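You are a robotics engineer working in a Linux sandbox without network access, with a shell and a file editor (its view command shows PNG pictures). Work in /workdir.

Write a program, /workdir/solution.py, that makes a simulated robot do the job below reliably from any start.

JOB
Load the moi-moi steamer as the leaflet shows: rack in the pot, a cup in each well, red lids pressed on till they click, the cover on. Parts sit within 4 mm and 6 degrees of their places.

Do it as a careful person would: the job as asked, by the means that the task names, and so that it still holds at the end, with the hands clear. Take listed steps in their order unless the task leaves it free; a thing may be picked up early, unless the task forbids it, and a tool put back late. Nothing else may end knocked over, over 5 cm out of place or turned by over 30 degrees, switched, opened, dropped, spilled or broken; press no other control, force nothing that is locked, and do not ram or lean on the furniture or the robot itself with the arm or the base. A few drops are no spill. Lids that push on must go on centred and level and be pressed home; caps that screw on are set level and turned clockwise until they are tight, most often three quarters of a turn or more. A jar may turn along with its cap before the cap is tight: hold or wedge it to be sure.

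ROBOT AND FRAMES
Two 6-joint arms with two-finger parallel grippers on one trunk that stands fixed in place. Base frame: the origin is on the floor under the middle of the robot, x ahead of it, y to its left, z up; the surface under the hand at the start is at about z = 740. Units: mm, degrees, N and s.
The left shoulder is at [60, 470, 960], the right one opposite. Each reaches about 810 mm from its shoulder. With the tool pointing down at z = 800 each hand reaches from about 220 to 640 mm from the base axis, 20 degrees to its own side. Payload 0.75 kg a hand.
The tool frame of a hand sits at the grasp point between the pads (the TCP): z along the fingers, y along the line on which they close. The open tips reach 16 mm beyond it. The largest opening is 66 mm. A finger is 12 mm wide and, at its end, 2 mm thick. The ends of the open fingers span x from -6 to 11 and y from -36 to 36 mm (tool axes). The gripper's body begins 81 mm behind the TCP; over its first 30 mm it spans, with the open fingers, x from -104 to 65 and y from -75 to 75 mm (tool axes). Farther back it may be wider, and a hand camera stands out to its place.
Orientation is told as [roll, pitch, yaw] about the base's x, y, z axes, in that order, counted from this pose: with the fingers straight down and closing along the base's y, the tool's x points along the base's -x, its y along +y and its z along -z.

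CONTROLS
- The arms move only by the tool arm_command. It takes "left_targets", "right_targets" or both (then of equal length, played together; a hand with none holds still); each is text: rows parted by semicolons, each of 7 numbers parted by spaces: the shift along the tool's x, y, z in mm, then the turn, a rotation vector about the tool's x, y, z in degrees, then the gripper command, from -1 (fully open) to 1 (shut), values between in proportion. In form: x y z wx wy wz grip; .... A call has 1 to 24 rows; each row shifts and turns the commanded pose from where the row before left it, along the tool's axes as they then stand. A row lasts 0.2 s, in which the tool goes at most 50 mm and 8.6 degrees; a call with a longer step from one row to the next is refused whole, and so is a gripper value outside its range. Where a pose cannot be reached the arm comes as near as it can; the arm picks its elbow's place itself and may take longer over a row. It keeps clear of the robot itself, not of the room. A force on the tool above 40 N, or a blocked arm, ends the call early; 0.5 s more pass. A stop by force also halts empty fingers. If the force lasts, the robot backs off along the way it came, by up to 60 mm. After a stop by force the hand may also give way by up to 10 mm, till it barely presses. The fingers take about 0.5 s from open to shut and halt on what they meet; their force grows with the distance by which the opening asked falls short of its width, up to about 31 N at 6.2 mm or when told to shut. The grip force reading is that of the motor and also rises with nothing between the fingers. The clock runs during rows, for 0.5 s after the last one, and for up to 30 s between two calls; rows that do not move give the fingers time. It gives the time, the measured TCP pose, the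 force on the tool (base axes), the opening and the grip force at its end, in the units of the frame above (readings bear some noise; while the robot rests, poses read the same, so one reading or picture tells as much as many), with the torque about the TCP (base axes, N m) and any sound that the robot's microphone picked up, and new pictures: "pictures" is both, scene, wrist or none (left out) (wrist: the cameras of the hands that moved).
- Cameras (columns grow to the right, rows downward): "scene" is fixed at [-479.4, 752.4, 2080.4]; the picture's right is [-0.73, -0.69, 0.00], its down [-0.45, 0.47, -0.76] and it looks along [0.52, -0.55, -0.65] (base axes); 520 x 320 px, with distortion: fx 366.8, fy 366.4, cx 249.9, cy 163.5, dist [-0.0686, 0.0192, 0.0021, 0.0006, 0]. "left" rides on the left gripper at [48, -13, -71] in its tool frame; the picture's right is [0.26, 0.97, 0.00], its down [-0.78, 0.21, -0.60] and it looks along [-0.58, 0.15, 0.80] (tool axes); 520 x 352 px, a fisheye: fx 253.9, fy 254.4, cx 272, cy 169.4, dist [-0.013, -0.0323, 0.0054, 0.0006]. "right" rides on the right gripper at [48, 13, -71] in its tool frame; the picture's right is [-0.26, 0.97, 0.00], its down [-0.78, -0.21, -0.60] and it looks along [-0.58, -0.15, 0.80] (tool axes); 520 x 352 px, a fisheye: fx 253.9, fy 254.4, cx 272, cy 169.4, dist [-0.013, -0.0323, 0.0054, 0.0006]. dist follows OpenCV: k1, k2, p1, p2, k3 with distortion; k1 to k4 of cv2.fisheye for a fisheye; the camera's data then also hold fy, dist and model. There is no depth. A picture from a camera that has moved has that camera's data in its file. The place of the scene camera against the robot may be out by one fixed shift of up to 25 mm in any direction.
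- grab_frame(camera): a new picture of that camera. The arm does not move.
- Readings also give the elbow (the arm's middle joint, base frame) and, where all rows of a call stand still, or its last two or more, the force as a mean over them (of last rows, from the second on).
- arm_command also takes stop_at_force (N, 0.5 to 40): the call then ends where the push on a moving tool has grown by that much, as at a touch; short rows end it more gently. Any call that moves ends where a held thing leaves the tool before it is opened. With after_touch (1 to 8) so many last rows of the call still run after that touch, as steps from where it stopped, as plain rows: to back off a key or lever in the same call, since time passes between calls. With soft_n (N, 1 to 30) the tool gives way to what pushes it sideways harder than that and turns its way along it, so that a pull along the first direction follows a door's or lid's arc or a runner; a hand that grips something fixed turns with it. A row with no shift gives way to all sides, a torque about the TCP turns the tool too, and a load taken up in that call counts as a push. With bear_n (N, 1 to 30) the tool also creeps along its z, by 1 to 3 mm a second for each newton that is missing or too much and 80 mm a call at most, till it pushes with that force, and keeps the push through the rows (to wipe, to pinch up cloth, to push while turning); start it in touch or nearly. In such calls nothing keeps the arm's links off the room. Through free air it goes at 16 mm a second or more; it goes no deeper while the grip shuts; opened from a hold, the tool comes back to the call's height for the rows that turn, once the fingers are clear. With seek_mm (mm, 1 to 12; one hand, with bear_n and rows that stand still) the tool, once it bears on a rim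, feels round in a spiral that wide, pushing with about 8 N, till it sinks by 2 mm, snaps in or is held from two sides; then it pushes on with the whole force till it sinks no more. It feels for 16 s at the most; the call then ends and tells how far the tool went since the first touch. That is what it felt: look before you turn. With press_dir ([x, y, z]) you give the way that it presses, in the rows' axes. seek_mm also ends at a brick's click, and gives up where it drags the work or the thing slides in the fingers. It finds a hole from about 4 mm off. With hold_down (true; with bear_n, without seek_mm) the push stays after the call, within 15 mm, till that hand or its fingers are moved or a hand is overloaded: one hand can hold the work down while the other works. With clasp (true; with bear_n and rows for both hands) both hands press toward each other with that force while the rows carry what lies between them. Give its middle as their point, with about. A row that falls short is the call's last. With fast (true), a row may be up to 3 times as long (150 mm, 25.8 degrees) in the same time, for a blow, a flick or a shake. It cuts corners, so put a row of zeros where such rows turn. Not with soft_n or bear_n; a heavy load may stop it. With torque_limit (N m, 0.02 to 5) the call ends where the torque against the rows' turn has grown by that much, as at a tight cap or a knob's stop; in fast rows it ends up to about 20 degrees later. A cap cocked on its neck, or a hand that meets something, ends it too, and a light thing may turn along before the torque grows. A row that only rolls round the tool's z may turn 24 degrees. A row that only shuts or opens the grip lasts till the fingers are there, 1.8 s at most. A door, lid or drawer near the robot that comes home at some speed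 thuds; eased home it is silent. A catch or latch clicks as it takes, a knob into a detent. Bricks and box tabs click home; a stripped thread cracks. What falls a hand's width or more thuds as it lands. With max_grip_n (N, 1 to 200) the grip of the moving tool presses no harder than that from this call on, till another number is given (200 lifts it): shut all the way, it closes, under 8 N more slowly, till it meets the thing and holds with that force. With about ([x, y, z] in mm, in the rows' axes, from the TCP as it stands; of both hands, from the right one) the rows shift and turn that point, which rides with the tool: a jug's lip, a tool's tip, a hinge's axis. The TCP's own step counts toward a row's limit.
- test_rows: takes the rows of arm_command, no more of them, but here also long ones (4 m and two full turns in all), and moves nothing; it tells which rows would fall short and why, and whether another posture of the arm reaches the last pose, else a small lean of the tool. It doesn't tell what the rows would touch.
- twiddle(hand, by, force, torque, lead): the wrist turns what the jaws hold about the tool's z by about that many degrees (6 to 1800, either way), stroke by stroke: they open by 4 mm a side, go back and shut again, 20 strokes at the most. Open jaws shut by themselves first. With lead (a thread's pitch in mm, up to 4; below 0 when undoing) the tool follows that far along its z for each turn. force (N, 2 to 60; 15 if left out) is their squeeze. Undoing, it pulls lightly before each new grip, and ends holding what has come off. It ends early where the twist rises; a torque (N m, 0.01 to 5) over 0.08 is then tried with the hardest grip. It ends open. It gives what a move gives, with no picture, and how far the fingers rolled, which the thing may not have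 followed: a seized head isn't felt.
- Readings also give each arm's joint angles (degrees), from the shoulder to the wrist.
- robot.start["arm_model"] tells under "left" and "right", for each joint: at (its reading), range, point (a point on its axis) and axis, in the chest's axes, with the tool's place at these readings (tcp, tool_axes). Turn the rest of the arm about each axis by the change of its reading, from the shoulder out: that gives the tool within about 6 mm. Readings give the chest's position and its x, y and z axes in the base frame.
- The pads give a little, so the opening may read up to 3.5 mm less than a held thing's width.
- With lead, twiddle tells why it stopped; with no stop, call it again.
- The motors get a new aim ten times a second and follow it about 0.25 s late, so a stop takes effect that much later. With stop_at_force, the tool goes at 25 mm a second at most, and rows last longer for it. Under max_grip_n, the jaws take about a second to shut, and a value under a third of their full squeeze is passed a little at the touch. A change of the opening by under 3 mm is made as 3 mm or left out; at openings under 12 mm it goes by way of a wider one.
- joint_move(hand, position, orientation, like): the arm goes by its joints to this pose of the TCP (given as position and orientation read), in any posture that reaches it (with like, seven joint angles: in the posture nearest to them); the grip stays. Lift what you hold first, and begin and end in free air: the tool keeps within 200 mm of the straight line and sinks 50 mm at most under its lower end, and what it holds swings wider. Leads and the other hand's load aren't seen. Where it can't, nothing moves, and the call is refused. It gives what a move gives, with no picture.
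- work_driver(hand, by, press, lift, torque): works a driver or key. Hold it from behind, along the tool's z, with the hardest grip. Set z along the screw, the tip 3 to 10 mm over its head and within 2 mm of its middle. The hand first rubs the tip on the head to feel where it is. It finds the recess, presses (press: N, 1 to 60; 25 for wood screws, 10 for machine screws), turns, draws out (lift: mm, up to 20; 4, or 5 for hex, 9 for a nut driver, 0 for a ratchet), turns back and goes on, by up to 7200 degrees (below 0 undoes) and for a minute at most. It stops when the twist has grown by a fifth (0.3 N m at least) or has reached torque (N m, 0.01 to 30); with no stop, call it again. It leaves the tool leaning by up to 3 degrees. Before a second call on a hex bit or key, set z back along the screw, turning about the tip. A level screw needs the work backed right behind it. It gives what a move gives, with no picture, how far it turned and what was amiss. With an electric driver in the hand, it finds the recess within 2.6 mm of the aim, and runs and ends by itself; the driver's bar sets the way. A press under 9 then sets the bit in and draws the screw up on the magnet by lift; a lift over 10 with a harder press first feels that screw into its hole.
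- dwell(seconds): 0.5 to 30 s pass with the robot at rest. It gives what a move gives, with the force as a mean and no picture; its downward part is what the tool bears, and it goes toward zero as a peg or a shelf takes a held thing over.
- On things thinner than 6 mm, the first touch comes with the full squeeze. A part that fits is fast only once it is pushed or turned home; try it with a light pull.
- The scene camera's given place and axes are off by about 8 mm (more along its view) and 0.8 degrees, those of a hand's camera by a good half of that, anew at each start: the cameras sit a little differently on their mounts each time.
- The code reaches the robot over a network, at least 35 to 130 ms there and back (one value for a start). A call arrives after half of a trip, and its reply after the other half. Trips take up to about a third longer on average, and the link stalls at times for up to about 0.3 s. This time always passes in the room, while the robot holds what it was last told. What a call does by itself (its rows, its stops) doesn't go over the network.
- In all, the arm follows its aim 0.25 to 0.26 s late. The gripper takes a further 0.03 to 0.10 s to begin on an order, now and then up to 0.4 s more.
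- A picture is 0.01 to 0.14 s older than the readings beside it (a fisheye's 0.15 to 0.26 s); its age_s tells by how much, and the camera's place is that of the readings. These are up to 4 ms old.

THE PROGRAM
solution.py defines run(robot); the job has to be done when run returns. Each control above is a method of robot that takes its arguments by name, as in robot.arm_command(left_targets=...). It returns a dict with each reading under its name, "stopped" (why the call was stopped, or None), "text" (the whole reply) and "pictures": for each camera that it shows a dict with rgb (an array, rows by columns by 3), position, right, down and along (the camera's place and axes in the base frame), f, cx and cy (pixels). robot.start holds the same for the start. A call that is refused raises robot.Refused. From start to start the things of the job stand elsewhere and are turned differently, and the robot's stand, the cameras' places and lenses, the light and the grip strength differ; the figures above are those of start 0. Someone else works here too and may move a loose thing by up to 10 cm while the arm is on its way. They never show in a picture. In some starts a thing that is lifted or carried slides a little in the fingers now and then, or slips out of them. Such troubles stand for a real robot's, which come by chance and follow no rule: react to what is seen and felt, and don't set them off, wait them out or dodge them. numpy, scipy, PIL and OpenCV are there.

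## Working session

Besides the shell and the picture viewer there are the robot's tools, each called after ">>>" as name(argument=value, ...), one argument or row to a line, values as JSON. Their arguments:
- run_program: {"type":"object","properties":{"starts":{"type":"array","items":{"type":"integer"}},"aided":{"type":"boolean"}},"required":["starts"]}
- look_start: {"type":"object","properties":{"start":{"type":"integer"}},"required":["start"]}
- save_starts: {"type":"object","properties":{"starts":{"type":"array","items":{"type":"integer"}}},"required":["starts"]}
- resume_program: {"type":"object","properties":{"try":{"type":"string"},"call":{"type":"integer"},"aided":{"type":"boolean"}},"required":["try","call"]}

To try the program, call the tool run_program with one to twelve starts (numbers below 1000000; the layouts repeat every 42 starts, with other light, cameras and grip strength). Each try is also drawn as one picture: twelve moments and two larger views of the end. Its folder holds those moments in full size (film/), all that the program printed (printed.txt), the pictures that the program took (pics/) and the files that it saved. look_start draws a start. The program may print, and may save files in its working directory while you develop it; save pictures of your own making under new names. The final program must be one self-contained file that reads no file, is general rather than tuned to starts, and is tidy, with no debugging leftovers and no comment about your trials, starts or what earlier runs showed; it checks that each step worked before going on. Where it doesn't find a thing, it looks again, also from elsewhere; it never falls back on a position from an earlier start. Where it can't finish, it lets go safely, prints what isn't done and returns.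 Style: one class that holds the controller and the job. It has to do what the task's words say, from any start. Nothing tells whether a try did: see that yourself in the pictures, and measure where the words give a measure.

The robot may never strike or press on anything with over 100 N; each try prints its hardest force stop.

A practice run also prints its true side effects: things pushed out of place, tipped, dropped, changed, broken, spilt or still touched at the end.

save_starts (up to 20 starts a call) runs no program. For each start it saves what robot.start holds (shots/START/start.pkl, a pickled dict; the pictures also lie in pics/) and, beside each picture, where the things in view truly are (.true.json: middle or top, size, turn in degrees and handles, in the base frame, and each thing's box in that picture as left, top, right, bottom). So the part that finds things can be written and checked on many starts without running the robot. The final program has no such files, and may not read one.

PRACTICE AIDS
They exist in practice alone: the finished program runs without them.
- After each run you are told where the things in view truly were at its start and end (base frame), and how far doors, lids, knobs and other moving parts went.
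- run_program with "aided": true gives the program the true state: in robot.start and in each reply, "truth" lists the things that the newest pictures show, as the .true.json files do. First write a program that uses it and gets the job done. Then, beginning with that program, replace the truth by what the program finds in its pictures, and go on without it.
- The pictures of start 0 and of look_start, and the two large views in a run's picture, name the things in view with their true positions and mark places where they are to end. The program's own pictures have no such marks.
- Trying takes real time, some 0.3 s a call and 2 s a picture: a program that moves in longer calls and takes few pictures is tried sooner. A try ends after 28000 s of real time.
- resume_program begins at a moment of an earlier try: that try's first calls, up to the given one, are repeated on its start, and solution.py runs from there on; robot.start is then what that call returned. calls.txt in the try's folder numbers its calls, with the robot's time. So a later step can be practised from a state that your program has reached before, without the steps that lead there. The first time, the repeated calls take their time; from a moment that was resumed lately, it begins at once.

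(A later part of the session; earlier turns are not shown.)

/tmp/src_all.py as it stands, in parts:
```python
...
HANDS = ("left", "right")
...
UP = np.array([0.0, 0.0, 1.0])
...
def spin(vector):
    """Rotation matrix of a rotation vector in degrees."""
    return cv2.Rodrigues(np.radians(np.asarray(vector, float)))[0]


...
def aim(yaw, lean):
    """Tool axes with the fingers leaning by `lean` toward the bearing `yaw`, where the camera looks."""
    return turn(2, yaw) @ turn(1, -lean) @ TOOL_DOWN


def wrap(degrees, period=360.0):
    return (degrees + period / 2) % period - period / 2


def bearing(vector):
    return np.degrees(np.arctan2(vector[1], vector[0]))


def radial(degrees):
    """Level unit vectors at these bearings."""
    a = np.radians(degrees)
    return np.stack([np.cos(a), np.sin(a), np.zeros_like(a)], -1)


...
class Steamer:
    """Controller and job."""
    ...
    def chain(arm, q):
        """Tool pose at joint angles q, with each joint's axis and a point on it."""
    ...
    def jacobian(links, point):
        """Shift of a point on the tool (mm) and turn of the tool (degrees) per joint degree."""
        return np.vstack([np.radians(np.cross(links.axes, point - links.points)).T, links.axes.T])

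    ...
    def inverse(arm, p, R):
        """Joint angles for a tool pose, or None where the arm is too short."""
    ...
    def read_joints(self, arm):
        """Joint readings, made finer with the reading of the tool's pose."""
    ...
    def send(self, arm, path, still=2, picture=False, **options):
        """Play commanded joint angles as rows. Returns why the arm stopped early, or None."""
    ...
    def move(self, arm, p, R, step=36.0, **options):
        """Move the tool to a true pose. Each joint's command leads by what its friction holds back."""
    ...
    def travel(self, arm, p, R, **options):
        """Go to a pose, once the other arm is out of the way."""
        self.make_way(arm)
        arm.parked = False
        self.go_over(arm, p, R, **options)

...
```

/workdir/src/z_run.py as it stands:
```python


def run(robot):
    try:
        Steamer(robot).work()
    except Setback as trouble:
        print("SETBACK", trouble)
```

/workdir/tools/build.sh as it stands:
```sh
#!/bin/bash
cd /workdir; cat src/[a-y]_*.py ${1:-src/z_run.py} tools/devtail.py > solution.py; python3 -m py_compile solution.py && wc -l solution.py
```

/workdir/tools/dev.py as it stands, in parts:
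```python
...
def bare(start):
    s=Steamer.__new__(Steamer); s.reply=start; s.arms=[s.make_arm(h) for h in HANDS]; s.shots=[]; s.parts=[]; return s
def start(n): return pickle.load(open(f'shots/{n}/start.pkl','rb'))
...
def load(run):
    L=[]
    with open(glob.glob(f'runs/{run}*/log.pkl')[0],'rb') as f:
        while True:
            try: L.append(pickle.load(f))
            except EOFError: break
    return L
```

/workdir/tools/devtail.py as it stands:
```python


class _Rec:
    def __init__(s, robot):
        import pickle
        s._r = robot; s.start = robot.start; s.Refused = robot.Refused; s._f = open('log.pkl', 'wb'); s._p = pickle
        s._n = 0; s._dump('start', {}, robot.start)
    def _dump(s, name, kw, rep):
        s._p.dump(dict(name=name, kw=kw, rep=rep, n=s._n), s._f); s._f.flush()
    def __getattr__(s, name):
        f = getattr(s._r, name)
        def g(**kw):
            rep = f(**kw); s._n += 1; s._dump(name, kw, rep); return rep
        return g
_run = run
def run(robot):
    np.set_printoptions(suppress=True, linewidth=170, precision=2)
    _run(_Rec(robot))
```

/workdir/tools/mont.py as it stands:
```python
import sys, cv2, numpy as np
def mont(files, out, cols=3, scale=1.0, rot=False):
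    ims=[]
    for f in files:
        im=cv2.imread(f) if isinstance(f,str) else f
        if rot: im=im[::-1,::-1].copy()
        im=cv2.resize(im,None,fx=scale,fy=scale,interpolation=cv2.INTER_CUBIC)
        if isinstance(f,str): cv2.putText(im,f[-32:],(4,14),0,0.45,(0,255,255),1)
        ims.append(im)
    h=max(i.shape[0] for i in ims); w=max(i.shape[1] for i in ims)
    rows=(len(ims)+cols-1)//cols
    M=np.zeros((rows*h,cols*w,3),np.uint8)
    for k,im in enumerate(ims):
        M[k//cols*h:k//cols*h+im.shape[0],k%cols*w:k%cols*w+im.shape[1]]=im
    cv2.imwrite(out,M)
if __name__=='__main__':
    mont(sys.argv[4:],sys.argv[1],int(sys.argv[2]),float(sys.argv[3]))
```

```bash
cd /workdir; for r in 017_start14 018_start0 019_start14 020_start14; do echo "== $r"; awk '/def glide/,/def make_way/' runs/$r/solution.py | head -70; done | head -190
```

```text
== 017_start14
    def glide(self, arm, point, target, still=0, **options):
        """A short step down and aside that brings a point, given in the tool's axes, to the target.

        The command is only shifted, so the joints stay on the same side of their friction.
        The first joint alone, whose friction is widest at the tool, is led across it.
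        """
        q = self.read_joints(arm)
        tool = self.chain(arm, self.true_joints(arm, q))
        miss = target - tool.p - tool.R @ point
        out = radial(bearing(tool.points[3] - arm.shoulder))
        across = np.cross(UP, out)
        asked = self.chain(arm, arm.command)
        p = asked.p + 0.8 * (miss @ out) * out + min(miss[2], 0.0) * UP
        command = self.inverse(arm, p, asked.R)
        if command is None:
            raise Setback("the place is out of reach")
        if abs(miss @ across) > 0.5:
            swing = -arm.side * np.degrees(miss @ across / ((target - arm.shoulder) @ out))
            arm.sense[0] = np.sign(swing)
            pushed = q[0] + FRICTION[0] * arm.sense[0]
            command[0] = 0.8 * swing + (command[0] if (command[0] - pushed) * swing > 0 else pushed)
        rows = int(np.linalg.norm(p - asked.p) / 12) + 1
        return self.send(arm, np.linspace(arm.command, command, rows + 1)[1:], still, **options)

    def line_up(self, arm, point, target, tolerance=0.8):
        """Come down in steps till the point is at the target, which lies in free air."""
        for tries in range(9):
            tool = self.tool_pose(arm)
            at = tool.p + tool.R @ point
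            drop = at[2] - target[2]
            if drop < 2.0 and apart(at, target) < tolerance * (1 + tries / 8):
                return
            rest = 0.0 if drop < 9 else min(0.55 * drop, 15.0)
            if self.glide(arm, point, target + rest * UP):
                break
        raise Setback("the hand could not be lined up")

    def travel(self, arm, p, R, **options):
        """Go to a pose, once the other arm is out of the way."""
        for other in self.arms:
            if other is not arm:
                self.park(other)
        arm.parked = False
        self.go_over(arm, p, R, **options)

    def park(self, arm):
        if not arm.parked:
            self.go_over(arm, np.array([340.0, 500.0 * arm.side, 1000.0]), aim(0, 0), still=0)
            arm.parked = True

    def go_over(self, arm, p, R, **options):
        """Go to a pose by way of a height at which the hand and its load clear everything."""
        height = TABLE_Z + 160 + (PARTS[arm.load.kind].hold - 10 if arm.load else 0)
        tool = self.tool_pose(arm)
        for place, axes in ((tool.p, tool.R), (p, R)):
            if place[2] < height - 10 and self.move(arm, np.r_[place[:2], height], axes, still=0):
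                raise Setback("the arm was stopped on its way")
        if self.move(arm, p, R, **options):
            raise Setback("the arm was stopped on its way")

    def set_opening(self, arm, opening, **options):
        arm.opening = opening
        self.send(arm, [], still=3, **options)
        return self.reply[arm.hand + "_grip_width"]

    # ------------------------------------------------------------------ finding things

    def fresh_view(self, arm):
        view = self.make_view(arm, self.reply["pictures"][arm.hand])
        self.shots.append(view.shot)
== 018_start0
    def glide(self, arm, point, target, still=0, **options):
        """A short step down and aside that brings a point, given in the tool's axes, to the target.

        The command is only shifted, so the joints stay on the same side of their friction.
        The first joint alone, whose friction is widest at the tool, is led across it.
        """
        q = self.read_joints(arm)
        tool = self.chain(arm, self.true_joints(arm, q))
        miss = target - tool.p - tool.R @ point
        out = radial(bearing(tool.points[3] - arm.shoulder))
        across = np.cross(UP, out)
        asked = self.chain(arm, arm.command)
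        p = asked.p + 0.8 * (miss @ out) * out + min(miss[2], 0.0) * UP
        command = self.inverse(arm, p, asked.R)
        if command is None:
            raise Setback("the place is out of reach")
        if abs(miss @ across) > 0.5:
            swing = -arm.side * np.degrees(miss @ across / ((target - arm.shoulder) @ out))
            arm.sense[0] = np.sign(swing)
            pushed = q[0] + FRICTION[0] * arm.sense[0]
            command[0] = 0.8 * swing + (command[0] if (command[0] - pushed) * swing > 0 else pushed)
        rows = int(np.linalg.norm(p - asked.p) / 12) + 1
        return self.send(arm, np.linspace(arm.command, command, rows + 1)[1:], still, **options)

    def line_up(self, arm, point, target, tolerance=0.8):
        """Come down in steps till the point is at the target, which lies in free air."""
        for tries in range(9):
            tool = self.tool_pose(arm)
            at = tool.p + tool.R @ point
            drop = at[2] - target[2]
            if drop < 2.0 and apart(at, target) < tolerance * (1 + tries / 8):
                return
            rest = 0.0 if drop < 9 else min(0.55 * drop, 15.0)
            if self.glide(arm, point, target + rest * UP):
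                break
        raise Setback("the hand could not be lined up")

    def sink(self, arm, depth, **options):
        """Lower the command by the shoulder alone: the other joints stay put, also at a touch."""
        command = arm.command.copy()
        command[1] += np.degrees(depth / apart(self.chain(arm, command).p, arm.shoulder))
        return self.send(arm, [command], still=0, **options)

    def make_way(self, arm):
== 019_start14
    def glide(self, arm, point, target, still=0, **options):
        """A short step down and aside that brings a point, given in the tool's axes, to the target.

        The command is only shifted, so the joints stay on the same side of their friction.
        The first joint alone, whose friction is widest at the tool, is led across it.
        """
        q = self.read_joints(arm)
        tool = self.chain(arm, self.true_joints(arm, q))
        miss = target - tool.p - tool.R @ point
        out = radial(bearing(tool.points[3] - arm.shoulder))
        across = np.cross(UP, out)
        asked = self.chain(arm, arm.command)
        p = asked.p + 0.8 * (miss @ out) * out + min(miss[2], 0.0) * UP
        command = self.inverse(arm, p, asked.R)
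        if command is None:
            raise Setback("the place is out of reach")
        if abs(miss @ across) > 0.5:
            swing = -arm.side * np.degrees(miss @ across / ((target - arm.shoulder) @ out))
            arm.sense[0] = np.sign(swing)
            pushed = q[0] + FRICTION[0] * arm.sense[0]
            command[0] = 0.8 * swing + (command[0] if (command[0] - pushed) * swing > 0 else pushed)
        rows = int(np.linalg.norm(p - asked.p) / 12) + 1
        return self.send(arm, np.linspace(arm.command, command, rows + 1)[1:], still, **options)

    def line_up(self, arm, point, target, tolerance=0.8):
        """Come down in steps till the point is at the target, which lies in free air."""
        for tries in range(9):
            tool = self.tool_pose(arm)
            at = tool.p + tool.R @ point
            drop = at[2] - target[2]
            if drop < 2.0 and apart(at, target) < tolerance * (1 + tries / 8):
                return
            rest = 0.0 if drop < 9 else min(0.55 * drop, 15.0)
            if self.glide(arm, point, target + rest * UP):
                break
        raise Setback("the hand could not be lined up")

    def sink(self, arm, depth, **options):
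        """Lower the command by the shoulder alone: the other joints stay put, also at a touch."""
        command = arm.command.copy()
        command[1] += np.degrees(depth / apart(self.chain(arm, command).p, arm.shoulder))
        return self.send(arm, [command], still=0, **options)

    def make_way(self, arm):
== 020_start14
    def glide(self, arm, point, target, still=0, **options):
        """A short step down and aside that brings a point, given in the tool's axes, to the target.

        The command is only shifted, so the joints stay on the same side of their friction.
        The first joint alone, whose friction is widest at the tool, is led across it.
        """
        q = self.read_joints(arm)
        tool = self.chain(arm, self.true_joints(arm, q))
        miss = target - tool.p - tool.R @ point
        out = radial(bearing(tool.points[3] - arm.shoulder))
        across = np.cross(UP, out)
        asked = self.chain(arm, arm.command)
        p = asked.p + 0.8 * (miss @ out) * out + min(miss[2], 0.0) * UP
        command = self.inverse(arm, p, asked.R)
        if command is None:
            raise Setback("the place is out of reach")
        if abs(miss @ across) > 0.5:
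            swing = -arm.side * np.degrees(miss @ across / ((target - arm.shoulder) @ out))
            arm.sense[0] = np.sign(swing)
            pushed = q[0] + FRICTION[0] * arm.sense[0]
            command[0] = 0.8 * swing + (command[0] if (command[0] - pushed) * swing > 0 else pushed)
        rows = int(np.linalg.norm(p - asked.p) / 12) + 1
        return self.send(arm, np.linspace(arm.command, command, rows + 1)[1:], still, **options)

    def line_up(self, arm, point, target, tolerance=0.8):
        """Come down in steps till the point is at the target, which lies in free air."""
        for tries in range(9):
            tool = self.tool_pose(arm)
```

```bash
cd /workdir; cat tools/t18.py | head -60; echo; cat tools/fr.py | head -50
```

```text
exec(open('tools/dev.py').read())
C=pickle.load(open('/tmp/cups.pkl','rb')); s=bare(start(0))
for circ in ([(23.2,0),(23.5,-9.5)],[(23.3,0),(23.65,-9.5)],[(23.4,0),(23.5,-9.5)],[(23.2,0),(23.7,-9.5)],[(23.4,0),(23.5,-9.)],[(23.5,0),(23.5,-10.)]):
    PARTS['cup'].circles=circ
    out=[]; rng=np.random.default_rng(0)
    for run,n,v,p,R,w in C:
        v.orange=2*np.maximum(v.rgb[...,0]-v.rgb[...,1],0)
        for k in range(3):
            f=s.refit(v,'cup',p+np.r_[rng.normal(0,2.5,2),0],4.,R)
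            if f:
                pts,found,nrm,_=f.raw; g=((s.pixels(v,f.p+pts@f.R.T)-found)*nrm).sum(1)
            out.append(np.r_[f.p-p,f.share,(f.p-p)@(p-v.eye)/np.linalg.norm(p-v.eye),g.std(),w=='table'] if f else np.full(7,np.nan))
    o=np.array(out); print(circ,'ok %.2f'%np.isfinite(o[:,0]).mean(),np.nanmean(o,0).round(3),np.nanstd(o,0)[:5],np.nanmean(o[o[:,6]==1],0)[:5], np.nanmean(o[:,5]).round(4))

import sys; sys.path.insert(0,'tools')
from kin import *
np.set_printoptions(suppress=True,linewidth=160,precision=2)
def grav(h,q):
    P,A,p,R=chain(h,q); E=P[2];W=P[3];S=P[0]
    ms=[((S+E)/2,1.5,1),((E+W)/2,1.0,2),(W,.5,3),(W+R[:,2]*90,.8,5)]
    return np.array([sum(m*np.cross(c-P[j],[0,0,-9.81e-3])@A[j] for c,m,l in ms if l>=j) for j in range(6)])
for s in(2,6,7):
    L=[l for l in pickle.load(open(f'runs/005_start{s}/log.pkl','rb')) if l['h']=='left'][6:]
    E=[];T=[];G=[];Dq=[];last=None
    for l in L:
        r=l['rep']; q=np.array(r['left_joint angles'])[ACT]; J=jac('left',q); J[:3]/=1000
        if last is not None: E.append(l['qc']-q); T.append(-J.T@np.r_[r['left_ft_force'],r['left_moment']]); G.append(grav('left',q)); Dq.append(q-last)
        last=q
    E,T,G,Dq=map(np.array,(E,T,G,Dq))
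    print(s)
    for j in range(6):
        A=np.c_[T[:,j],G[:,j],np.ones(len(E))]; x=np.linalg.lstsq(A,E[:,j],rcond=None)[0]
        m=abs(Dq[:,j])>1; 
        print(' j',j+1,'deg/Nm %.2f  perG %.3f const %.2f rms %.2f'%(*x,(A@x-E[:,j]).std()),' G range',G[:,j].min().round(1),G[:,j].max().round(1),' tau+',np.sort(T[m&(Dq[:,j]>0),j]).round(2)[::2],'tau-',np.sort(T[m&(Dq[:,j]<0),j]).round(2)[::2])
```

```bash
cd /workdir; cat > tools/t20.py <<'E'
exec(open('tools/dev.py').read())
def joints_log(run):
    """per arm_command: hand, dq_cmd (integrated from rows), q, tau"""
    L=load(run); s=bare(L[0]['rep']); out=[]
    cmd={a.hand:s.read_joints(a) for a in s.arms}; prevq=dict(cmd)
    for e in L[1:]:
        if e['name']!='arm_command': continue
        s.reply=e['rep']
        for a in s.arms:
            t=e['kw'].get(a.hand+'_targets')
            if not t: continue
            rows=np.array([[float(x) for x in r.split()] for r in t.split(';')])
            c=s.chain(a,cmd[a.hand]); p,R=c.p,c.R
            for r in rows: p=p+R@r[:3]; R=R@spin(r[3:6])
            new=s.inverse(a,p,R); q=s.read_joints(a)
            l=s.chain(a,q); J=s.jacobian(l,l.p).copy(); J[:3]*=180/np.pi/1000
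            tau=-J.T@np.r_[e['rep'][a.hand+'_ft_force'],e['rep'][a.hand+'_moment']]
            ok=new is not None and not e['rep']['stopped'] and 'bear_n' not in e['kw']
            if new is not None: new=q+wrap(new-q)
            out.append(Record(n=e['n'],hand=a.hand,dc=new-cmd[a.hand] if ok else np.full(6,np.nan),q=q,dq=q-prevq[a.hand],tau=tau,rows=len(rows),still=(np.abs(rows[-1,:6]).sum()==0),w=e['rep'][a.hand+'_grip_width'],J=J))
            prevq[a.hand]=q
            cmd[a.hand]=new if ok and np.abs(new-q).max()<3 else q
    return out
if __name__=='__main__':
  for run in sys.argv[1:]:
    O=joints_log(run)
    for h in HANDS:
        o=[x for x in O if x.hand==h]
        dE=np.array([b.dc-b.dq for a,b in zip(o,o[1:])]); dT=np.array([b.tau-a.tau for a,b in zip(o,o[1:])]); big=np.array([np.abs(b.dc).max() for b in o[1:]])
        m=big<3
        if m.sum()<10: continue
        print(run,h,m.sum(),'deg/Nm',np.array([(dE[m,j]@dE[m,j])/(dE[m,j]@dT[m,j]) for j in range(6)]).round(3),'corr',np.array([np.corrcoef(dE[m,j],dT[m,j])[0,1] for j in range(6)]))
        T=np.array([x.tau for x in o]); D=np.array([x.dq for x in o])
        print('   tau+',np.array([np.median(T[D[:,j]>.3,j]) for j in range(6)]),'sd',np.array([np.std(T[D[:,j]>.3,j]) for j in range(6)]))
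        print('   tau-',np.array([np.median(T[D[:,j]<-.3,j]) for j in range(6)]),'sd',np.array([np.std(T[D[:,j]<-.3,j]) for j in range(6)]))
E
python3 tools/t20.py 021_start0 021_start14 020_start26 018_start0
```

```text
021_start0 left 161 deg/Nm [   2.19    0.88    1.34   23.19    0.73 -316.46] corr [ 0.21  0.56  0.08  0.07  0.4  -0.01]
   tau+ [ 0.64  0.35  1.38 -0.04 -0.23  0.07] sd [1.17 1.06 0.95 0.17 1.24 0.05]
   tau- [-0.16 -1.77 -1.56  0.11 -0.06 -0.08] sd [0.2  1.39 0.93 0.24 1.05 0.06]
021_start0 right 83 deg/Nm [  1.14   0.38   0.27   5.08   0.57 -55.45] corr [ 0.42  0.85  0.4   0.33  0.66 -0.1 ]
   tau+ [ 0.17  0.8   1.36 -0.03 -0.24  0.02] sd [0.36 1.18 1.3  0.16 1.   0.03]
   tau- [-0.28 -1.72 -1.51  0.03 -0.16 -0.05] sd [0.19 1.04 0.86 0.22 1.06 0.04]
021_start14 left 44 deg/Nm [ 1.28  0.85  0.63 93.81  0.59 11.39] corr [0.38 0.67 0.22 0.01 0.47 0.12]
   tau+ [ 1.56 -0.55  2.29 -0.02 -0.11  0.02] sd [1.26 1.07 1.51 0.1  1.49 0.06]
   tau- [-0.24 -0.12 -2.23  0.1  -0.44 -0.06] sd [0.25 1.94 1.09 0.44 1.46 0.04]
020_start26 left 122 deg/Nm [-2.23  0.58  0.84 -2.34 -9.56 13.08] corr [-0.04  0.58  0.5  -0.14 -0.09  0.17]
   tau+ [ 0.48  1.23  1.71 -0.02 -0.05  0.05] sd [0.2  0.7  0.98 0.11 0.72 0.02]
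   tau- [-0.27  0.74 -1.05 -0.04  0.83 -0.02] sd [0.23 1.2  0.84 0.1  1.24 0.04]
020_start26 right 70 deg/Nm [ 3.27 -1.26  0.43  1.75 -0.97  4.54] corr [ 0.04 -0.24  0.58  0.16 -0.16  0.69]
   tau+ [-0.73  1.28  1.18  0.03 -0.36  0.08] sd [0.   0.47 0.66 0.1  1.2  0.02]
   tau- [-0.19 -1.61 -1.86  0.13  0.3  -0.09] sd [0.22 0.9  0.93 0.15 0.67 0.02]
018_start0 left 85 deg/Nm [   1.33    0.4     0.88 -198.53    1.69  158.2 ] corr [ 0.37  0.53  0.2  -0.01  0.27  0.03]
   tau+ [ 0.76  0.92  1.35 -0.09 -0.23  0.08] sd [0.99 0.93 0.96 0.14 1.19 0.05]
   tau- [-0.24 -1.5  -1.69  0.03  0.37 -0.07] sd [0.27 1.4  0.91 0.22 0.93 0.04]
018_start0 right 22 deg/Nm [ 2.67  0.34  0.3  53.75  0.74 21.18] corr [0.18 0.43 0.53 0.03 0.52 0.07]
   tau+ [ 0.01  0.81  1.73 -0.05 -0.16  0.04] sd [0.18 1.01 1.35 0.13 1.07 0.04]
   tau- [-0.19 -1.01 -1.69 -0.    0.17 -0.05] sd [0.16 1.03 0.95 0.08 1.14 0.03]
```

```bash
cd /workdir; cat > tools/t21.py <<'E'
import sys; a=sys.argv[1:]; sys.argv=sys.argv[:1]
exec(open('tools/t20.py').read())
O=joints_log(a[0])
for x in O:
    if int(a[1])<=x.n<=int(a[2]): print(x.n,x.hand[0],x.rows,int(x.still),'dc',x.dc,'err',x.dq-x.dc,'tau',x.tau[:3])
E
python3 tools/t21.py 021_start0 160 235
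```

```text
160 l 6 1 dc [-0.79 -3.64 -2.98  0.17  3.58 -0.23] err [ 0.73  1.43  0.7   0.16 -0.35  0.07] tau [ 0.03 -3.09 -1.34]
161 l 2 0 dc [ 0.01  2.43 -0.03  0.   -0.81 -0.  ] err [-0.06 -1.72 -0.2  -0.12  0.17  0.01] tau [-0.46 -1.5  -2.78]
162 l 2 0 dc [ 0.    0.8  -0.01  0.    0.29 -0.  ] err [-0.09  0.03 -0.06  0.2  -0.11 -0.02] tau [ 0.22 -1.19 -2.37]
163 l 2 0 dc [ 0.    0.82 -0.01  0.   -0.41 -0.  ] err [ 0.03 -0.01 -0.09 -0.22  0.05  0.02] tau [-0.3  -0.75 -2.04]
164 l 2 0 dc [ 0.6   0.89 -0.02 -0.01 -0.04  0.  ] err [-0.59  0.16 -0.02  0.21  0.03 -0.03] tau [ 0.05 -1.71 -3.26]
165 l 2 0 dc [ 0.    1.   -0.01  0.   -0.35 -0.  ] err [ 0.   -0.1   0.03 -0.18 -0.04 -0.  ] tau [ 0.42 -1.11 -2.44]
166 l 2 0 dc [ 0.07  0.99 -0.01  0.   -0.34 -0.  ] err [-0.07 -0.08 -0.05  0.17 -0.13 -0.02] tau [ 0.12 -1.04 -1.79]
167 l 2 0 dc [ 0.    0.98 -0.01  0.   -0.22 -0.  ] err [ 0.03 -0.02 -0.11 -0.17 -0.12  0.01] tau [ 0.03 -0.04 -0.58]
168 l 2 0 dc [ 0.    0.98 -0.01  0.   -0.17 -0.  ] err [0.03 0.28 0.03 0.07 0.4  0.01] tau [-0.04 -1.75 -3.65]
169 l 2 0 dc [ 0.01  1.01 -0.01  0.   -0.9  -0.  ] err [ 0.02 -0.21 -0.01 -0.01  0.15 -0.02] tau [-0.29 -1.85 -2.91]
170 l 2 0 dc [-0.69  1.   -0.    0.02 -0.63 -0.01] err [ 0.5   0.12 -0.05  0.1  -0.2   0.01] tau [ 0.09 -1.69 -3.11]
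171 l 2 0 dc [ 0.01  0.99 -0.01  0.   -0.41 -0.  ] err [-0.03  0.02 -0.01 -0.23  0.1  -0.01] tau [ 0.06 -2.07 -3.61]
172 l 2 0 dc [ 0.6   0.99 -0.02 -0.01 -0.62  0.  ] err [-0.59 -0.09 -0.02  0.03 -0.01  0.01] tau [ 0.23 -1.39 -2.23]
173 l 2 0 dc [ 0.14  0.99 -0.01 -0.   -0.54 -0.  ] err [-0.1   0.02 -0.01  0.12  0.05  0.01] tau [ 0.96 -1.72 -3.16]
174 l 2 0 dc [ 0.06  0.99 -0.01  0.   -0.67 -0.  ] err [-0.02 -0.06  0.05  0.01 -0.34  0.04] tau [ 0.67 -1.3  -2.05]
175 l 2 0 dc [ 0.    0.98 -0.01  0.   -0.41 -0.  ] err [ 0.07  0.03 -0.15 -0.12  0.4  -0.03] tau [ 0.54 -1.01 -3.09]
176 l 2 0 dc [ 0.    0.78 -0.01  0.   -0.66 -0.  ] err [-0.   -0.43  0.01 -0.01  0.28  0.01] tau [ 0.29  1.47 -2.12]
177 l 3 1 dc [ 0. -0. -0. -0.  0.  0.] err [-0.02  0.03  0.    0.09  0.04 -0.03] tau [ 0.04 -0.26  0.09]
178 l 8 1 dc [-0.24 -5.96 -5.5   0.1   9.52 -0.42] err [ 0.19  1.82  0.28 -0.16 -0.65  0.44] tau [ 0.11 -1.81 -0.96]
181 l 8 0 dc [-12.49 -44.43  70.31   4.15 -40.96  -7.71] err [ 0.7  -1.18 -0.64 -0.44 -0.08  0.31] tau [0.26 0.65 2.65]
182 l 5 1 dc [ 0.71  6.74  2.85  0.38 -8.22 -0.09] err [-0.62 -0.84  0.05  0.63 -0.18 -0.39] tau [-0.36  0.81  0.86]
183 l 5 1 dc [ 0.19  8.26  2.25 -0.38 -9.75  0.22] err [-0.09 -0.1   0.06 -0.33 -0.13 -0.03] tau [-0.34  1.13  1.27]
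184 l 2 0 dc [ 0.09  1.55  0.01  0.08 -1.13 -0.07] err [-0.08  0.15  0.02  0.1   0.07 -0.16] tau [-0.09  1.17  0.66]
185 l 2 0 dc [ 0.09  1.57  0.01  0.12 -1.49 -0.12] err [-0.04 -0.09 -0.03  0.14 -0.04 -0.24] tau [0.26 0.81 0.61]
186 l 2 0 dc [ 0.01  1.57  0.01  0.13 -1.28 -0.13] err [-0.01 -0.09  0.01  0.07  0.49 -0.07] tau [0.16 1.09 0.74]
187 l 2 0 dc [ 0.06  1.68  0.01  0.27 -1.85 -0.26] err [-0.03 -0.01  0.02  0.2   0.26 -0.35] tau [-0.06  0.97  0.21]
188 l 6 1 dc [-0.15 -7.69 -0.82 -0.76  5.9   0.84] err [ 0.08  1.08  0.48 -0.75 -0.5   1.45] tau [-0.45 -1.38 -1.36]
189 l 2 0 dc [ 0.11  2.98  0.    0.04 -1.09 -0.04] err [-0.09 -1.08 -0.04  0.35 -0.04 -0.77] tau [ 0.37  0.27 -0.75]
190 l 2 0 dc [ 0.07  1.56  0.    0.09 -1.05 -0.09] err [-0.04  0.09 -0.07 -0.58  0.37  0.39] tau [-0.01 -0.12 -1.83]
191 l 2 0 dc [ 0.1   1.6   0.    0.19 -1.58 -0.19] err [-0.08 -0.06  0.03 -0.36 -0.2   0.53] tau [ 0.55  0.12 -1.06]
192 l 2 0 dc [ 0.11  1.63  0.    0.21 -1.37 -0.21] err [-0.11  0.09 -0.04 -0.92 -0.14  1.01] tau [ 0.73  0.12 -1.55]
193 l 3 1 dc [-0.  0.  0. -0. -0.  0.] err [ 0.18  0.09 -0.08 -1.86  0.11  1.95] tau [ 0.21  0.48 -1.5 ]
194 l 6 1 dc [-0.82 -7.   -0.87  0.34  6.79 -0.96] err [ 0.62  0.93  0.16  0.37  0.09 -0.14] tau [-0.29 -2.17 -1.91]
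195 l 5 0 dc [  0.11 -16.73  -8.33   0.96  25.13  -0.97] err [-0.31 -0.07  0.67  0.34 -0.5  -0.4 ] tau [-0.19 -1.54 -1.47]
196 l 9 0 dc [ 11.68  50.42 -71.08  -6.04  22.53  17.37] err [-0.47 -0.55 -0.65 -0.24  0.87 -0.27] tau [ 0.6  -1.4  -3.53]
197 l 3 1 dc [-0.01  1.05  3.8  -0.27 -4.29  0.54] err [ 0.08  0.05 -1.09 -0.34  0.17  0.26] tau [0.2  1.41 1.37]
198 l 6 1 dc [-0.04  2.26  4.31 -0.7  -7.43  1.45] err [ 0.08 -0.05 -0.04  0.42  0.02 -0.45] tau [0.3  1.4  1.47]
199 l 2 0 dc [-0.76  0.9   0.01  0.01 -0.5  -0.  ] err [ 0.67 -0.04  0.21 -0.52 -0.36  0.71] tau [0.36 0.43 0.72]
200 l 2 0 dc [-0.01  0.9  -0.01  0.   -0.48  0.  ] err [-0.15 -0.17  0.08  0.37  0.13 -0.01] tau [0.02 2.1  1.7 ]
201 l 2 0 dc [-0.01  1.03 -0.01 -0.   -0.79  0.  ] err [ 0.01  0.16  0.05 -0.1  -0.21 -0.05] tau [-0.51  1.49  0.79]
202 l 2 0 dc [-0.01  0.94 -0.01 -0.   -0.68  0.  ] err [ 0.01  0.12  0.21 -0.13  0.29  0.05] tau [ 0.28 -0.62 -2.18]
203 l 1 0 dc [-0.    0.29 -0.    0.    0.   -0.  ] err [-0.01 -0.13  0.01 -0.04 -0.19  0.16] tau [ 0.77  0.31 -0.52]
204 l 1 0 dc [-0.    0.28 -0.    0.    0.   -0.  ] err [-0.02 -0.04 -0.01  0.43 -0.1  -0.24] tau [-0.12  0.62 -0.12]
205 l 3 1 dc [ 0.  0. -0.  0. -0.  0.] err [-0.    0.13 -0.07 -0.02  0.34  0.01] tau [ 0.22  0.11 -1.62]
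206 l 8 1 dc [-0.08 -6.15 -3.48  0.95  8.03 -1.09] err [-0.02  1.48  0.6  -0.72 -0.21  0.77] tau [-0.03 -2.32 -1.41]
207 l 1 0 dc [ 0.01 -1.89 -2.89  0.35  4.74 -0.65] err [-0.02 -0.26  0.41  0.12 -0.5  -0.33] tau [ 0.29 -1.77 -1.03]
208 l 13 0 dc [-44.56 -33.21  54.54   8.87 -17.96 -23.14] err [ 0.12 -0.29 -1.01  1.17  0.29 -0.59] tau [0.1  0.21 2.63]
209 l 5 1 dc [ 0.66  5.37  2.59  0.11 -6.58  0.11] err [-0.62 -1.05  0.06  0.57 -0.16 -0.73] tau [0.15 1.05 1.08]
210 l 5 1 dc [ 0.1   5.6   2.5  -2.52 -7.65  1.84] err [ 0.02  0.07 -0.07  0.24  0.25 -0.61] tau [0.54 0.8  0.83]
211 l 2 0 dc [ 0.11  1.22  0.01 -0.07 -1.16  0.06] err [-0.01 -0.03 -0.03  0.03  0.07  0.04] tau [-0.02  0.64  0.26]
212 l 2 0 dc [ 0.05  1.21  0.   -0.06 -1.01  0.05] err [ 0.06 -0.18  0.11  0.06 -0.16  0.04] tau [0.22 1.41 1.46]
213 l 2 0 dc [-0.02  1.27  0.01 -0.07 -1.02  0.06] err [ 0.05 -0.05  0.22  0.14 -0.49 -0.09] tau [0.16 1.16 0.95]
214 l 2 0 dc [-0.02  1.25  0.01 -0.07 -1.05  0.07] err [ 0.03  0.09 -0.03 -0.    0.68  0.06] tau [0.49 0.67 0.01]
215 l 6 1 dc [-0.53 -6.19 -1.13  0.21  4.64 -0.54] err [ 0.51  1.21  0.63 -0.38 -0.25  0.46] tau [-0.42 -1.53 -0.85]
216 l 2 0 dc [-0.04  2.66 -0.   -0.05 -1.22  0.05] err [ 0.04 -1.19 -0.05 -0.27  0.02  0.13] tau [ 0.29  0.08 -1.55]
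217 l 2 0 dc [ 0.63  1.2  -0.   -0.05 -0.77  0.04] err [-0.6   0.11 -0.03  0.32 -0.13 -0.15] tau [ 0.47 -0.25 -2.25]
218 l 2 0 dc [-0.02  1.16 -0.   -0.05 -0.85  0.04] err [ 0.01  0.02 -0.13 -0.13  0.22 -0.13] tau [ 0.42 -0.17 -1.85]
219 l 2 0 dc [-0.02  1.2  -0.   -0.06 -1.    0.06] err [ 0.08 -0.08 -0.03  0.07 -0.08 -0.04] tau [ 0.48 -0.05 -1.44]
220 l 3 1 dc [ 0.  0. -0. -0. -0. -0.] err [ 0.01  0.05 -0.03  0.   -0.01  0.  ] tau [ 0.07  0.29 -1.83]
221 l 6 1 dc [ 0.12 -5.56 -0.99 -0.22  5.22  0.57] err [-0.15  1.15  0.44 -0.1  -0.41 -0.2 ] tau [ 0.33 -1.91 -1.34]
222 l 5 0 dc [  0.28 -12.43  -7.82  -0.02  20.28   0.23] err [-0.17 -0.22  0.46 -0.61 -0.28  0.67] tau [ 0.42 -2.48 -2.2 ]
223 l 11 0 dc [ 41.93  39.71 -60.17 -14.34  36.61  93.25] err [ 0.31 -1.15 -0.35 -0.83  0.19  0.4 ] tau [ 0.34 -2.32 -3.87]
224 l 3 1 dc [-0.62 -0.83  4.28 -0.1  -4.19  1.03] err [ 0.36  0.86 -1.22  0.11  0.42  0.16] tau [-0.63  1.02  2.24]
225 l 6 1 dc [ 0.69  3.29  6.06 -0.45 -7.69  2.19] err [-0.57 -0.81  0.28 -0.22 -0.18  0.12] tau [0.07 0.71 0.59]
226 l 2 0 dc [ 0.06  1.02  0.03  0.   -0.9   0.  ] err [ 0.02  0.31 -0.   -0.06  0.43  0.22] tau [ 0.29 -0.7  -1.86]
227 l 2 0 dc [-0.    0.73  0.02 -0.   -1.04  0.  ] err [-0.   -0.1  -0.02  0.21 -0.01 -0.01] tau [ 0.43  0.51 -0.21]
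228 l 2 0 dc [-0.66  0.92  0.03  0.   -0.71  0.  ] err [ 0.69 -0.3   0.05 -0.1  -0.39 -0.03] tau [-0.66  1.63  1.29]
229 l 2 0 dc [-0.08  0.93  0.03  0.   -0.28  0.  ] err [-0.02  0.   -0.01 -0.    0.2   0.01] tau [-0.19  0.13 -0.92]
230 l 1 0 dc [-0.    0.31  0.01  0.   -0.    0.  ] err [-0.   -0.04  0.18 -0.01 -0.16  0.01] tau [ 0.13 -0.08 -1.74]
231 l 3 1 dc [ 0.  0. -0.  0.  0. -0.] err [-0.01  0.01 -0.07  0.01  0.27 -0.01] tau [ 0.73 -0.69 -1.37]
232 l 8 1 dc [ 0.1  -5.67 -4.72  0.74  8.52 -2.45] err [-0.17  1.94  0.12 -0.25 -0.01  0.44] tau [ 0.08 -2.23 -1.46]
233 l 1 0 dc [ 0.01 -1.3  -3.12  0.14  4.27 -1.11] err [-0.04 -0.23  0.59 -0.1  -0.44  0.1 ] tau [-0.07 -2.05 -1.14]
234 l 14 0 dc [-59.46 -44.47  71.88  15.57 -44.33 -91.27] err [ 0.01 -0.34 -0.97  1.78  0.44 -1.32] tau [-0.2   0.03  2.29]
235 l 5 1 dc [ 0.65  5.85  2.83 -0.05 -7.29  0.33] err [-0.45 -0.93 -0.02  0.47 -0.02 -0.87] tau [0.93 1.24 1.38]
```

```bash
cd /workdir; cat > tools/exp8.py <<'E'


def run(robot):
    import pickle
    s = Steamer(robot); out = []
    for arm in s.arms:
        for yaw, place in ((-60, (330, -40)), (20, (380, 30)), (100, (310, 60))):
            R = aim(yaw * arm.side, 15); p = np.array([place[0], place[1] * arm.side, 960.0])
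            for variant in "ABCD":
                s.travel(arm, p + 45 * UP, R, still=0)
                s.move(arm, p, R, step=20.0)
                paces = np.array([1.0]) if variant in "AC" else np.array([.15, .5, .8, .95, 1.0])
                for k in range(7):
                    c = s.chain(arm, arm.command)
                    if variant in "AB":
                        new = s.inverse(arm, c.p - 8 * UP, c.R)
                    else:
                        new = arm.command.copy()
                        new[:3] += np.linalg.solve(s.jacobian(c, c.p)[:3, :3], -8 * UP)
                    s.send(arm, [arm.command + t * (new - arm.command) for t in paces], still=0)
                    a = s.read_joints(arm)
                    if k in (3, 5):
                        s.reply = robot.dwell(seconds=0.6)
                    out.append((arm.hand, yaw, variant, k, arm.command.copy(), a, s.read_joints(arm)))
    pickle.dump(out, open("exp.pkl", "wb"))
E
tools/build.sh tools/exp8.py
```

```text
1331 solution.py
```

>>> run_program(
  starts=[0,5],
  aided=true,
)

```text
start 0: the program ran to its end; ended at 342 s after 266 calls; force stops 0; side effects: none; picture: runs/022_start0/film.png
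truly, at the start (base frame, mm): steamer pot middle [540.0, 114.0, 790.0], turned 4.0 degrees; steamer rack middle [590.0, 355.0, 782.0], turned -90.0 degrees; moi-moi cup middle [275.0, 116.0, 765.0], turned -120.0 degrees; moi-moi cup middle [556.0, 527.0, 765.0], turned -143.0 degrees; moi-moi cup middle [444.0, 357.0, 765.0], turned 86.0 degrees; moi-moi cup middle [747.0, 474.0, 765.0], turned 74.0 degrees; moi-moi cup middle [417.0, 475.0, 765.0], turned -103.0 degrees; steamer cover middle [595.0, -160.0, 760.0], turned -90.0 degrees; red cup lid middle [432.0, -61.0, 746.0], turned -89.0 degrees; red cup lid middle [325.0, -32.0, 746.0], turned 121.0 degrees; red cup lid middle [360.0, -243.0, 746.0], turned -108.0 degrees; red cup lid middle [644.0, -375.0, 746.0], turned 33.0 degrees; red cup lid middle [436.0, -413.0, 746.0], turned 103.0 degrees
truly, at the end (base frame, mm): steamer pot middle [540.0, 114.0, 790.0], turned 4.0 degrees; steamer rack middle [590.0, 355.0, 782.0], turned -90.0 degrees; moi-moi cup middle [275.0, 116.0, 765.0], turned -120.0 degrees; moi-moi cup middle [556.0, 527.0, 765.0], turned -143.0 degrees; moi-moi cup middle [444.0, 357.0, 765.0], turned 86.0 degrees; moi-moi cup middle [747.0, 474.0, 765.0], turned 74.0 degrees; moi-moi cup middle [417.0, 475.0, 765.0], turned -103.0 degrees; steamer cover middle [595.0, -160.0, 760.0], turned -90.0 degrees; red cup lid middle [432.0, -61.0, 746.0], turned -89.0 degrees; red cup lid middle [325.0, -32.0, 746.0], turned 121.0 degrees; red cup lid middle [360.0, -243.0, 746.0], turned -108.0 degrees; red cup lid middle [644.0, -375.0, 746.0], turned 33.0 degrees; red cup lid middle [436.0, -413.0, 746.0], turned 103.0 degrees

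start 5: the program ran to its end; ended at 362 s after 266 calls; force stops 0; side effects: none; picture: runs/022_start5/film.png
truly, at the start (base frame, mm): steamer pot middle [550.0, 0.0, 790.0], turned 0.0 degrees; steamer rack middle [597.0, 239.0, 782.0], turned -88.0 degrees; moi-moi cup middle [346.0, 233.0, 765.0], turned 176.0 degrees; moi-moi cup middle [531.0, 404.0, 765.0], turned -89.0 degrees; moi-moi cup middle [351.0, 33.0, 765.0], turned 6.0 degrees; moi-moi cup middle [430.0, 295.0, 765.0], turned 39.0 degrees; moi-moi cup middle [611.0, 513.0, 765.0], turned -24.0 degrees; steamer cover middle [588.0, -249.0, 760.0], turned -87.0 degrees; red cup lid middle [381.0, -175.0, 746.0], turned -153.0 degrees; red cup lid middle [293.0, -409.0, 746.0], turned -63.0 degrees; red cup lid middle [393.0, -508.0, 746.0], turned 153.0 degrees; red cup lid middle [390.0, -340.0, 746.0], turned 101.0 degrees; red cup lid middle [589.0, -454.0, 746.0], turned 34.0 degrees
truly, at the end (base frame, mm): steamer pot middle [550.0, 0.0, 790.0], turned 0.0 degrees; steamer rack middle [597.0, 239.0, 782.0], turned -88.0 degrees; moi-moi cup middle [346.0, 233.0, 765.0], turned 176.0 degrees; moi-moi cup middle [531.0, 404.0, 765.0], turned -89.0 degrees; moi-moi cup middle [351.0, 33.0, 765.0], turned 6.0 degrees; moi-moi cup middle [430.0, 295.0, 765.0], turned 39.0 degrees; moi-moi cup middle [611.0, 513.0, 765.0], turned -24.0 degrees; steamer cover middle [588.0, -249.0, 760.0], turned -87.0 degrees; red cup lid middle [381.0, -175.0, 746.0], turned -153.0 degrees; red cup lid middle [293.0, -409.0, 746.0], turned -63.0 degrees; red cup lid middle [393.0, -508.0, 746.0], turned 153.0 degrees; red cup lid middle [390.0, -340.0, 746.0], turned 101.0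 degrees; red cup lid middle [589.0, -454.0, 746.0], turned 34.0 degrees
```

```bash
cd /workdir; cat > tools/t22.py <<'E'
exec(open('tools/dev.py').read())
s=bare(start(0)); A={a.hand:a for a in s.arms}
for run in sys.argv[1:]:
    X=pickle.load(open(f'runs/{run}/exp.pkl','rb')); print(run)
    for v in sorted({x[2] for x in X}):
        E=[];Q=[];W=[]
        for i in range(0,len(X),7):
            g=X[i:i+7]
            if g[0][2]!=v: continue
            a=A[g[0][0]]; e=[];q=[]
            for h,y,_,k,c,q1,q2 in g:
                out=radial(bearing(s.chain(a,c).p-a.shoulder)); B=np.array([out,np.cross(UP,out),UP])
                e.append(B@(s.chain(a,q1).p-s.chain(a,c).p)); q.append(q1-c)
                if k in(3,5): W.append(q2-q1)
            E.append(e);Q.append(q)
        E=np.array(E);Q=np.array(Q)
        print(v,'step noise',np.diff(E,axis=1).reshape(-1,3).std(0),'mean',np.diff(E,axis=1).reshape(-1,3).mean(0),'abs',(E-E.mean(1,keepdims=True)).reshape(-1,3).std(0),'jt',np.diff(Q,axis=1).reshape(-1,6).std(0),'dwell',np.std(W,0))
E
python3 tools/t22.py 022_start0 022_start5
```

```text
022_start0
A step noise [0.49 0.18 1.47] mean [ 0.17 -0.09  1.3 ] abs [0.47 0.27 3.56] jt [0.02 0.14 0.21 0.03 0.12 0.05] dwell [0.01 0.04 0.07 0.02 0.05 0.02]
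B step noise [0.44 0.16 1.25] mean [ 0.1  -0.13  0.45] abs [0.37 0.31 1.9 ] jt [0.02 0.11 0.18 0.03 0.11 0.06] dwell [0.01 0.01 0.01 0.01 0.02 0.01]
C step noise [0.81 0.3  2.5 ] mean [-0.32  0.01 -0.15] abs [0.85 0.24 2.11] jt [0.02 0.26 0.1  0.1  0.23 0.05] dwell [0.01 0.05 0.05 0.03 0.08 0.02]
D step noise [0.87 0.38 2.77] mean [-0.21 -0.06  0.42] abs [0.7  0.37 2.03] jt [0.02 0.3  0.12 0.1  0.27 0.07] dwell [0.01 0.02 0.03 0.02 0.04 0.02]
022_start5
A step noise [0.63 0.19 1.46] mean [0.08 0.07 1.32] abs [0.51 0.29 3.52] jt [0.02 0.15 0.25 0.03 0.13 0.08] dwell [0.01 0.02 0.06 0.   0.05 0.01]
B step noise [0.41 0.23 1.26] mean [0.14 0.14 0.65] abs [0.39 0.33 2.23] jt [0.02 0.16 0.19 0.05 0.14 0.06] dwell [0.01 0.03 0.03 0.02 0.02 0.01]
C step noise [0.77 0.27 2.52] mean [-0.2   0.03  0.16] abs [0.62 0.25 2.03] jt [0.02 0.3  0.19 0.05 0.26 0.03] dwell [0.01 0.12 0.05 0.04 0.09 0.02]
D step noise [0.74 0.34 1.91] mean [-0.14  0.08  0.35] abs [0.58 0.33 1.76] jt [0.02 0.24 0.16 0.09 0.25 0.07] dwell [0.   0.02 0.04 0.01 0.02 0.  ]
```

```bash
cd /workdir; python3 - <<'E'
exec(open('tools/dev.py').read())
X=pickle.load(open('runs/022_start0/exp.pkl','rb'))
for i in list(range(0,56))+list(range(112,140)):
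    h,y,v,k,c,q1,q2=X[i]
    if k==0: print(h,y,v,c)
    print('   ',(q1-c)[[1,2,4,3]], (c-X[i-1][4])[[1,2,4]] if k else '')
E
```

```text
left -60 A [62.06 35.75 58.44 -0.63 70.36  2.01]
    [ 0.97 -0.85  0.6  -0.3 ] 
    [ 0.78 -0.87  0.56 -0.3 ] [ 0.17  1.23 -1.4 ]
    [ 0.56 -0.73  0.5  -0.3 ] [ 0.22  1.16 -1.37]
    [ 0.31 -1.09  0.87 -0.25] [ 0.26  1.09 -1.34]
    [-0.02 -0.86  0.77 -0.25] [ 0.3   1.02 -1.32]
    [-0.34 -0.9   0.75 -0.25] [ 0.34  0.95 -1.29]
    [-0.33 -0.97  0.83 -0.25] [ 0.38  0.89 -1.27]
left -60 B [62.62 37.07 57.24 -0.82 71.3   2.27]
    [-0.34 -0.52  0.4  -0.1 ] 
    [-0.34 -0.35  0.3  -0.07] [ 0.18  1.22 -1.4 ]
    [-0.43 -0.57  0.45 -0.07] [ 0.23  1.14 -1.36]
    [-0.46 -0.38  0.28 -0.07] [ 0.27  1.07 -1.33]
    [-0.52 -0.34  0.3  -0.11] [ 0.31  1.   -1.31]
    [-0.4  -0.5   0.36 -0.1 ] [ 0.35  0.93 -1.28]
    [-0.44 -0.44  0.33 -0.09] [ 0.38  0.87 -1.25]
left -60 C [61.98 37.19 57.46 -0.43 71.65  2.48]
    [-0.66 -0.17 -0.16 -0.08] 
    [-0.42 -0.14  0.21 -0.27] [ 0.83 -0.06  0.  ]
    [-0.44 -0.06  0.05 -0.06] [ 0.85 -0.09  0.  ]
    [-0.49 -0.08  0.26 -0.19] [ 0.87 -0.12  0.  ]
    [-0.28 -0.02  0.23  0.03] [ 0.89 -0.15  0.  ]
    [-0.32  0.09  0.17 -0.25] [ 0.9  -0.18  0.  ]
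    [-0.28 -0.08  0.44 -0.08] [ 0.92 -0.21  0.  ]
left -60 D [62.67 35.98 56.5  -0.68 72.14  2.26]
    [ 0.39 -0.1   0.22 -0.04] 
    [-0.29 -0.07  0.08  0.12] [0.79 0.01 0.  ]
    [-0.24 -0.07  0.14 -0.09] [ 0.81 -0.02  0.  ]
    [-0.06 -0.02  0.3  -0.14] [ 0.83 -0.05  0.  ]
    [-0.24 -0.04  0.36 -0.12] [ 0.84 -0.08  0.  ]
    [-0.07  0.08  0.54  0.21] [ 0.86 -0.11  0.  ]
    [-0.09  0.07  0.42 -0.02] [ 0.88 -0.15  0.  ]
left 20 A [ 59.53  37.41  54.84 -14.05  84.44  80.4 ]
    [ 1.03 -0.53  0.33 -0.07] 
    [ 0.9  -0.85  0.55 -0.01] [ 0.11  1.33 -1.4 ]
    [ 0.71 -0.41  0.35 -0.  ] [ 0.16  1.25 -1.37]
    [ 0.49 -0.59  0.45  0.05] [ 0.21  1.17 -1.33]
    [ 0.18 -0.57  0.45  0.03] [ 0.25  1.09 -1.3 ]
    [-0.12 -0.63  0.51  0.09] [ 0.29  1.02 -1.27]
    [-0.27 -1.    0.6   0.07] [ 0.33  0.95 -1.25]
left 20 B [ 59.62  38.37  55.19 -14.55  84.12  80.91]
    [-0.16 -1.07  0.7  -0.27] 
    [-0.24 -0.86  0.65 -0.21] [ 0.16  1.25 -1.36]
    [-0.44 -0.63  0.48 -0.18] [ 0.21  1.17 -1.33]
    [-0.3  -0.71  0.47 -0.2 ] [ 0.25  1.09 -1.3 ]
    [-0.31 -0.54  0.45 -0.19] [ 0.29  1.02 -1.27]
    [-0.35 -0.5   0.4  -0.21] [ 0.33  0.95 -1.24]
    [-0.27 -0.63  0.43 -0.21] [ 0.37  0.89 -1.21]
left 20 C [ 59.06  39.13  54.09 -14.45  85.49  80.25]
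    [-0.47 -0.58  0.34 -0.34] 
    [-0.41 -0.51  0.35 -0.33] [ 0.89 -0.06  0.  ]
    [-0.5  -0.43  0.13 -0.34] [ 0.9 -0.1  0. ]
    [-0.19 -0.31  0.34 -0.28] [ 0.92 -0.13  0.  ]
    [-0.07 -0.53  0.69 -0.28] [ 0.94 -0.17  0.  ]
    [-0.22 -0.35  0.47 -0.3 ] [ 0.96 -0.2   0.  ]
    [-0.2  -0.34  0.38 -0.28] [ 0.97 -0.23  0.  ]
left 20 D [ 59.54  37.87  53.48 -14.86  85.61  79.99]
    [ 0.17 -0.19  0.36  0.01] 
    [-0.52 -0.1   0.05 -0.12] [0.85 0.   0.  ]
    [-0.73 -0.03 -0.01 -0.13] [ 0.86 -0.03  0.  ]
    [-0.32  0.05  0.22 -0.13] [ 0.88 -0.07  0.  ]
    [-0.16 -0.23  0.61 -0.18] [ 0.9 -0.1  0. ]
    [-0.35 -0.11  0.31 -0.18] [ 0.92 -0.13  0.  ]
    [-0.3   0.02  0.38 -0.16] [ 0.94 -0.17  0.  ]
right 20 A [ 58.89  36.77  54.88 -14.35  84.03  80.13]
    [ 1.12 -0.39  0.24 -0.08] 
    [ 0.96 -0.56  0.36 -0.05] [ 0.09  1.37 -1.42]
    [ 0.84 -0.67  0.41  0.  ] [ 0.14  1.28 -1.38]
    [ 0.65 -0.64  0.48 -0.01] [ 0.19  1.2  -1.35]
    [ 0.38 -0.66  0.55 -0.06] [ 0.23  1.13 -1.32]
    [ 0.13 -0.96  0.8  -0.08] [ 0.27  1.06 -1.29]
    [-0.17 -1.    0.87 -0.12] [ 0.31  0.99 -1.26]
right 20 B [ 59.22  37.48  54.44 -14.48  84.72  81.02]
    [ 1.08 -0.62  0.36 -0.27] 
    [ 0.94 -0.92  0.53 -0.22] [ 0.1   1.35 -1.41]
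    [ 0.79 -0.88  0.53 -0.2 ] [ 0.15  1.27 -1.37]
    [ 0.56 -0.69  0.38 -0.1 ] [ 0.2   1.18 -1.34]
    [ 0.28 -0.97  0.59 -0.08] [ 0.24  1.11 -1.31]
    [ 0.03 -0.81  0.47 -0.07] [ 0.28  1.04 -1.28]
    [-0.19 -0.98  0.49 -0.06] [ 0.32  0.97 -1.25]
right 20 C [ 59.63  38.05  53.16 -14.7   85.86  80.3 ]
    [ 0.26  0.14 -0.07 -0.19] 
    [-0.56  0.15  0.03 -0.21] [0.85 0.   0.  ]
    [-0.64  0.23 -0.09 -0.18] [ 0.86 -0.03  0.  ]
    [-0.53  0.32  0.22 -0.15] [ 0.88 -0.07  0.  ]
    [-0.53  0.36 -0.03 -0.11] [ 0.9 -0.1  0. ]
    [-0.49  0.45  0.14 -0.12] [ 0.92 -0.14  0.  ]
    [-0.49  0.6   0.21 -0.12] [ 0.94 -0.17  0.  ]
right 20 D [ 58.9   37.8   53.85 -14.53  85.69  79.8 ]
    [ 0.26 -0.35  0.02 -0.25] 
    [-0.3  -0.22  0.2  -0.26] [ 0.85 -0.01  0.  ]
    [-0.62 -0.   -0.21 -0.29] [ 0.87 -0.04  0.  ]
    [-0.41  0.06  0.22 -0.28] [ 0.89 -0.07  0.  ]
    [-0.15 -0.13  0.5  -0.29] [ 0.91 -0.11  0.  ]
    [-0.53 -0.04 -0.14 -0.29] [ 0.93 -0.14  0.  ]
    [-0.37  0.27 -0.03 -0.26] [ 0.94 -0.17  0.  ]
```

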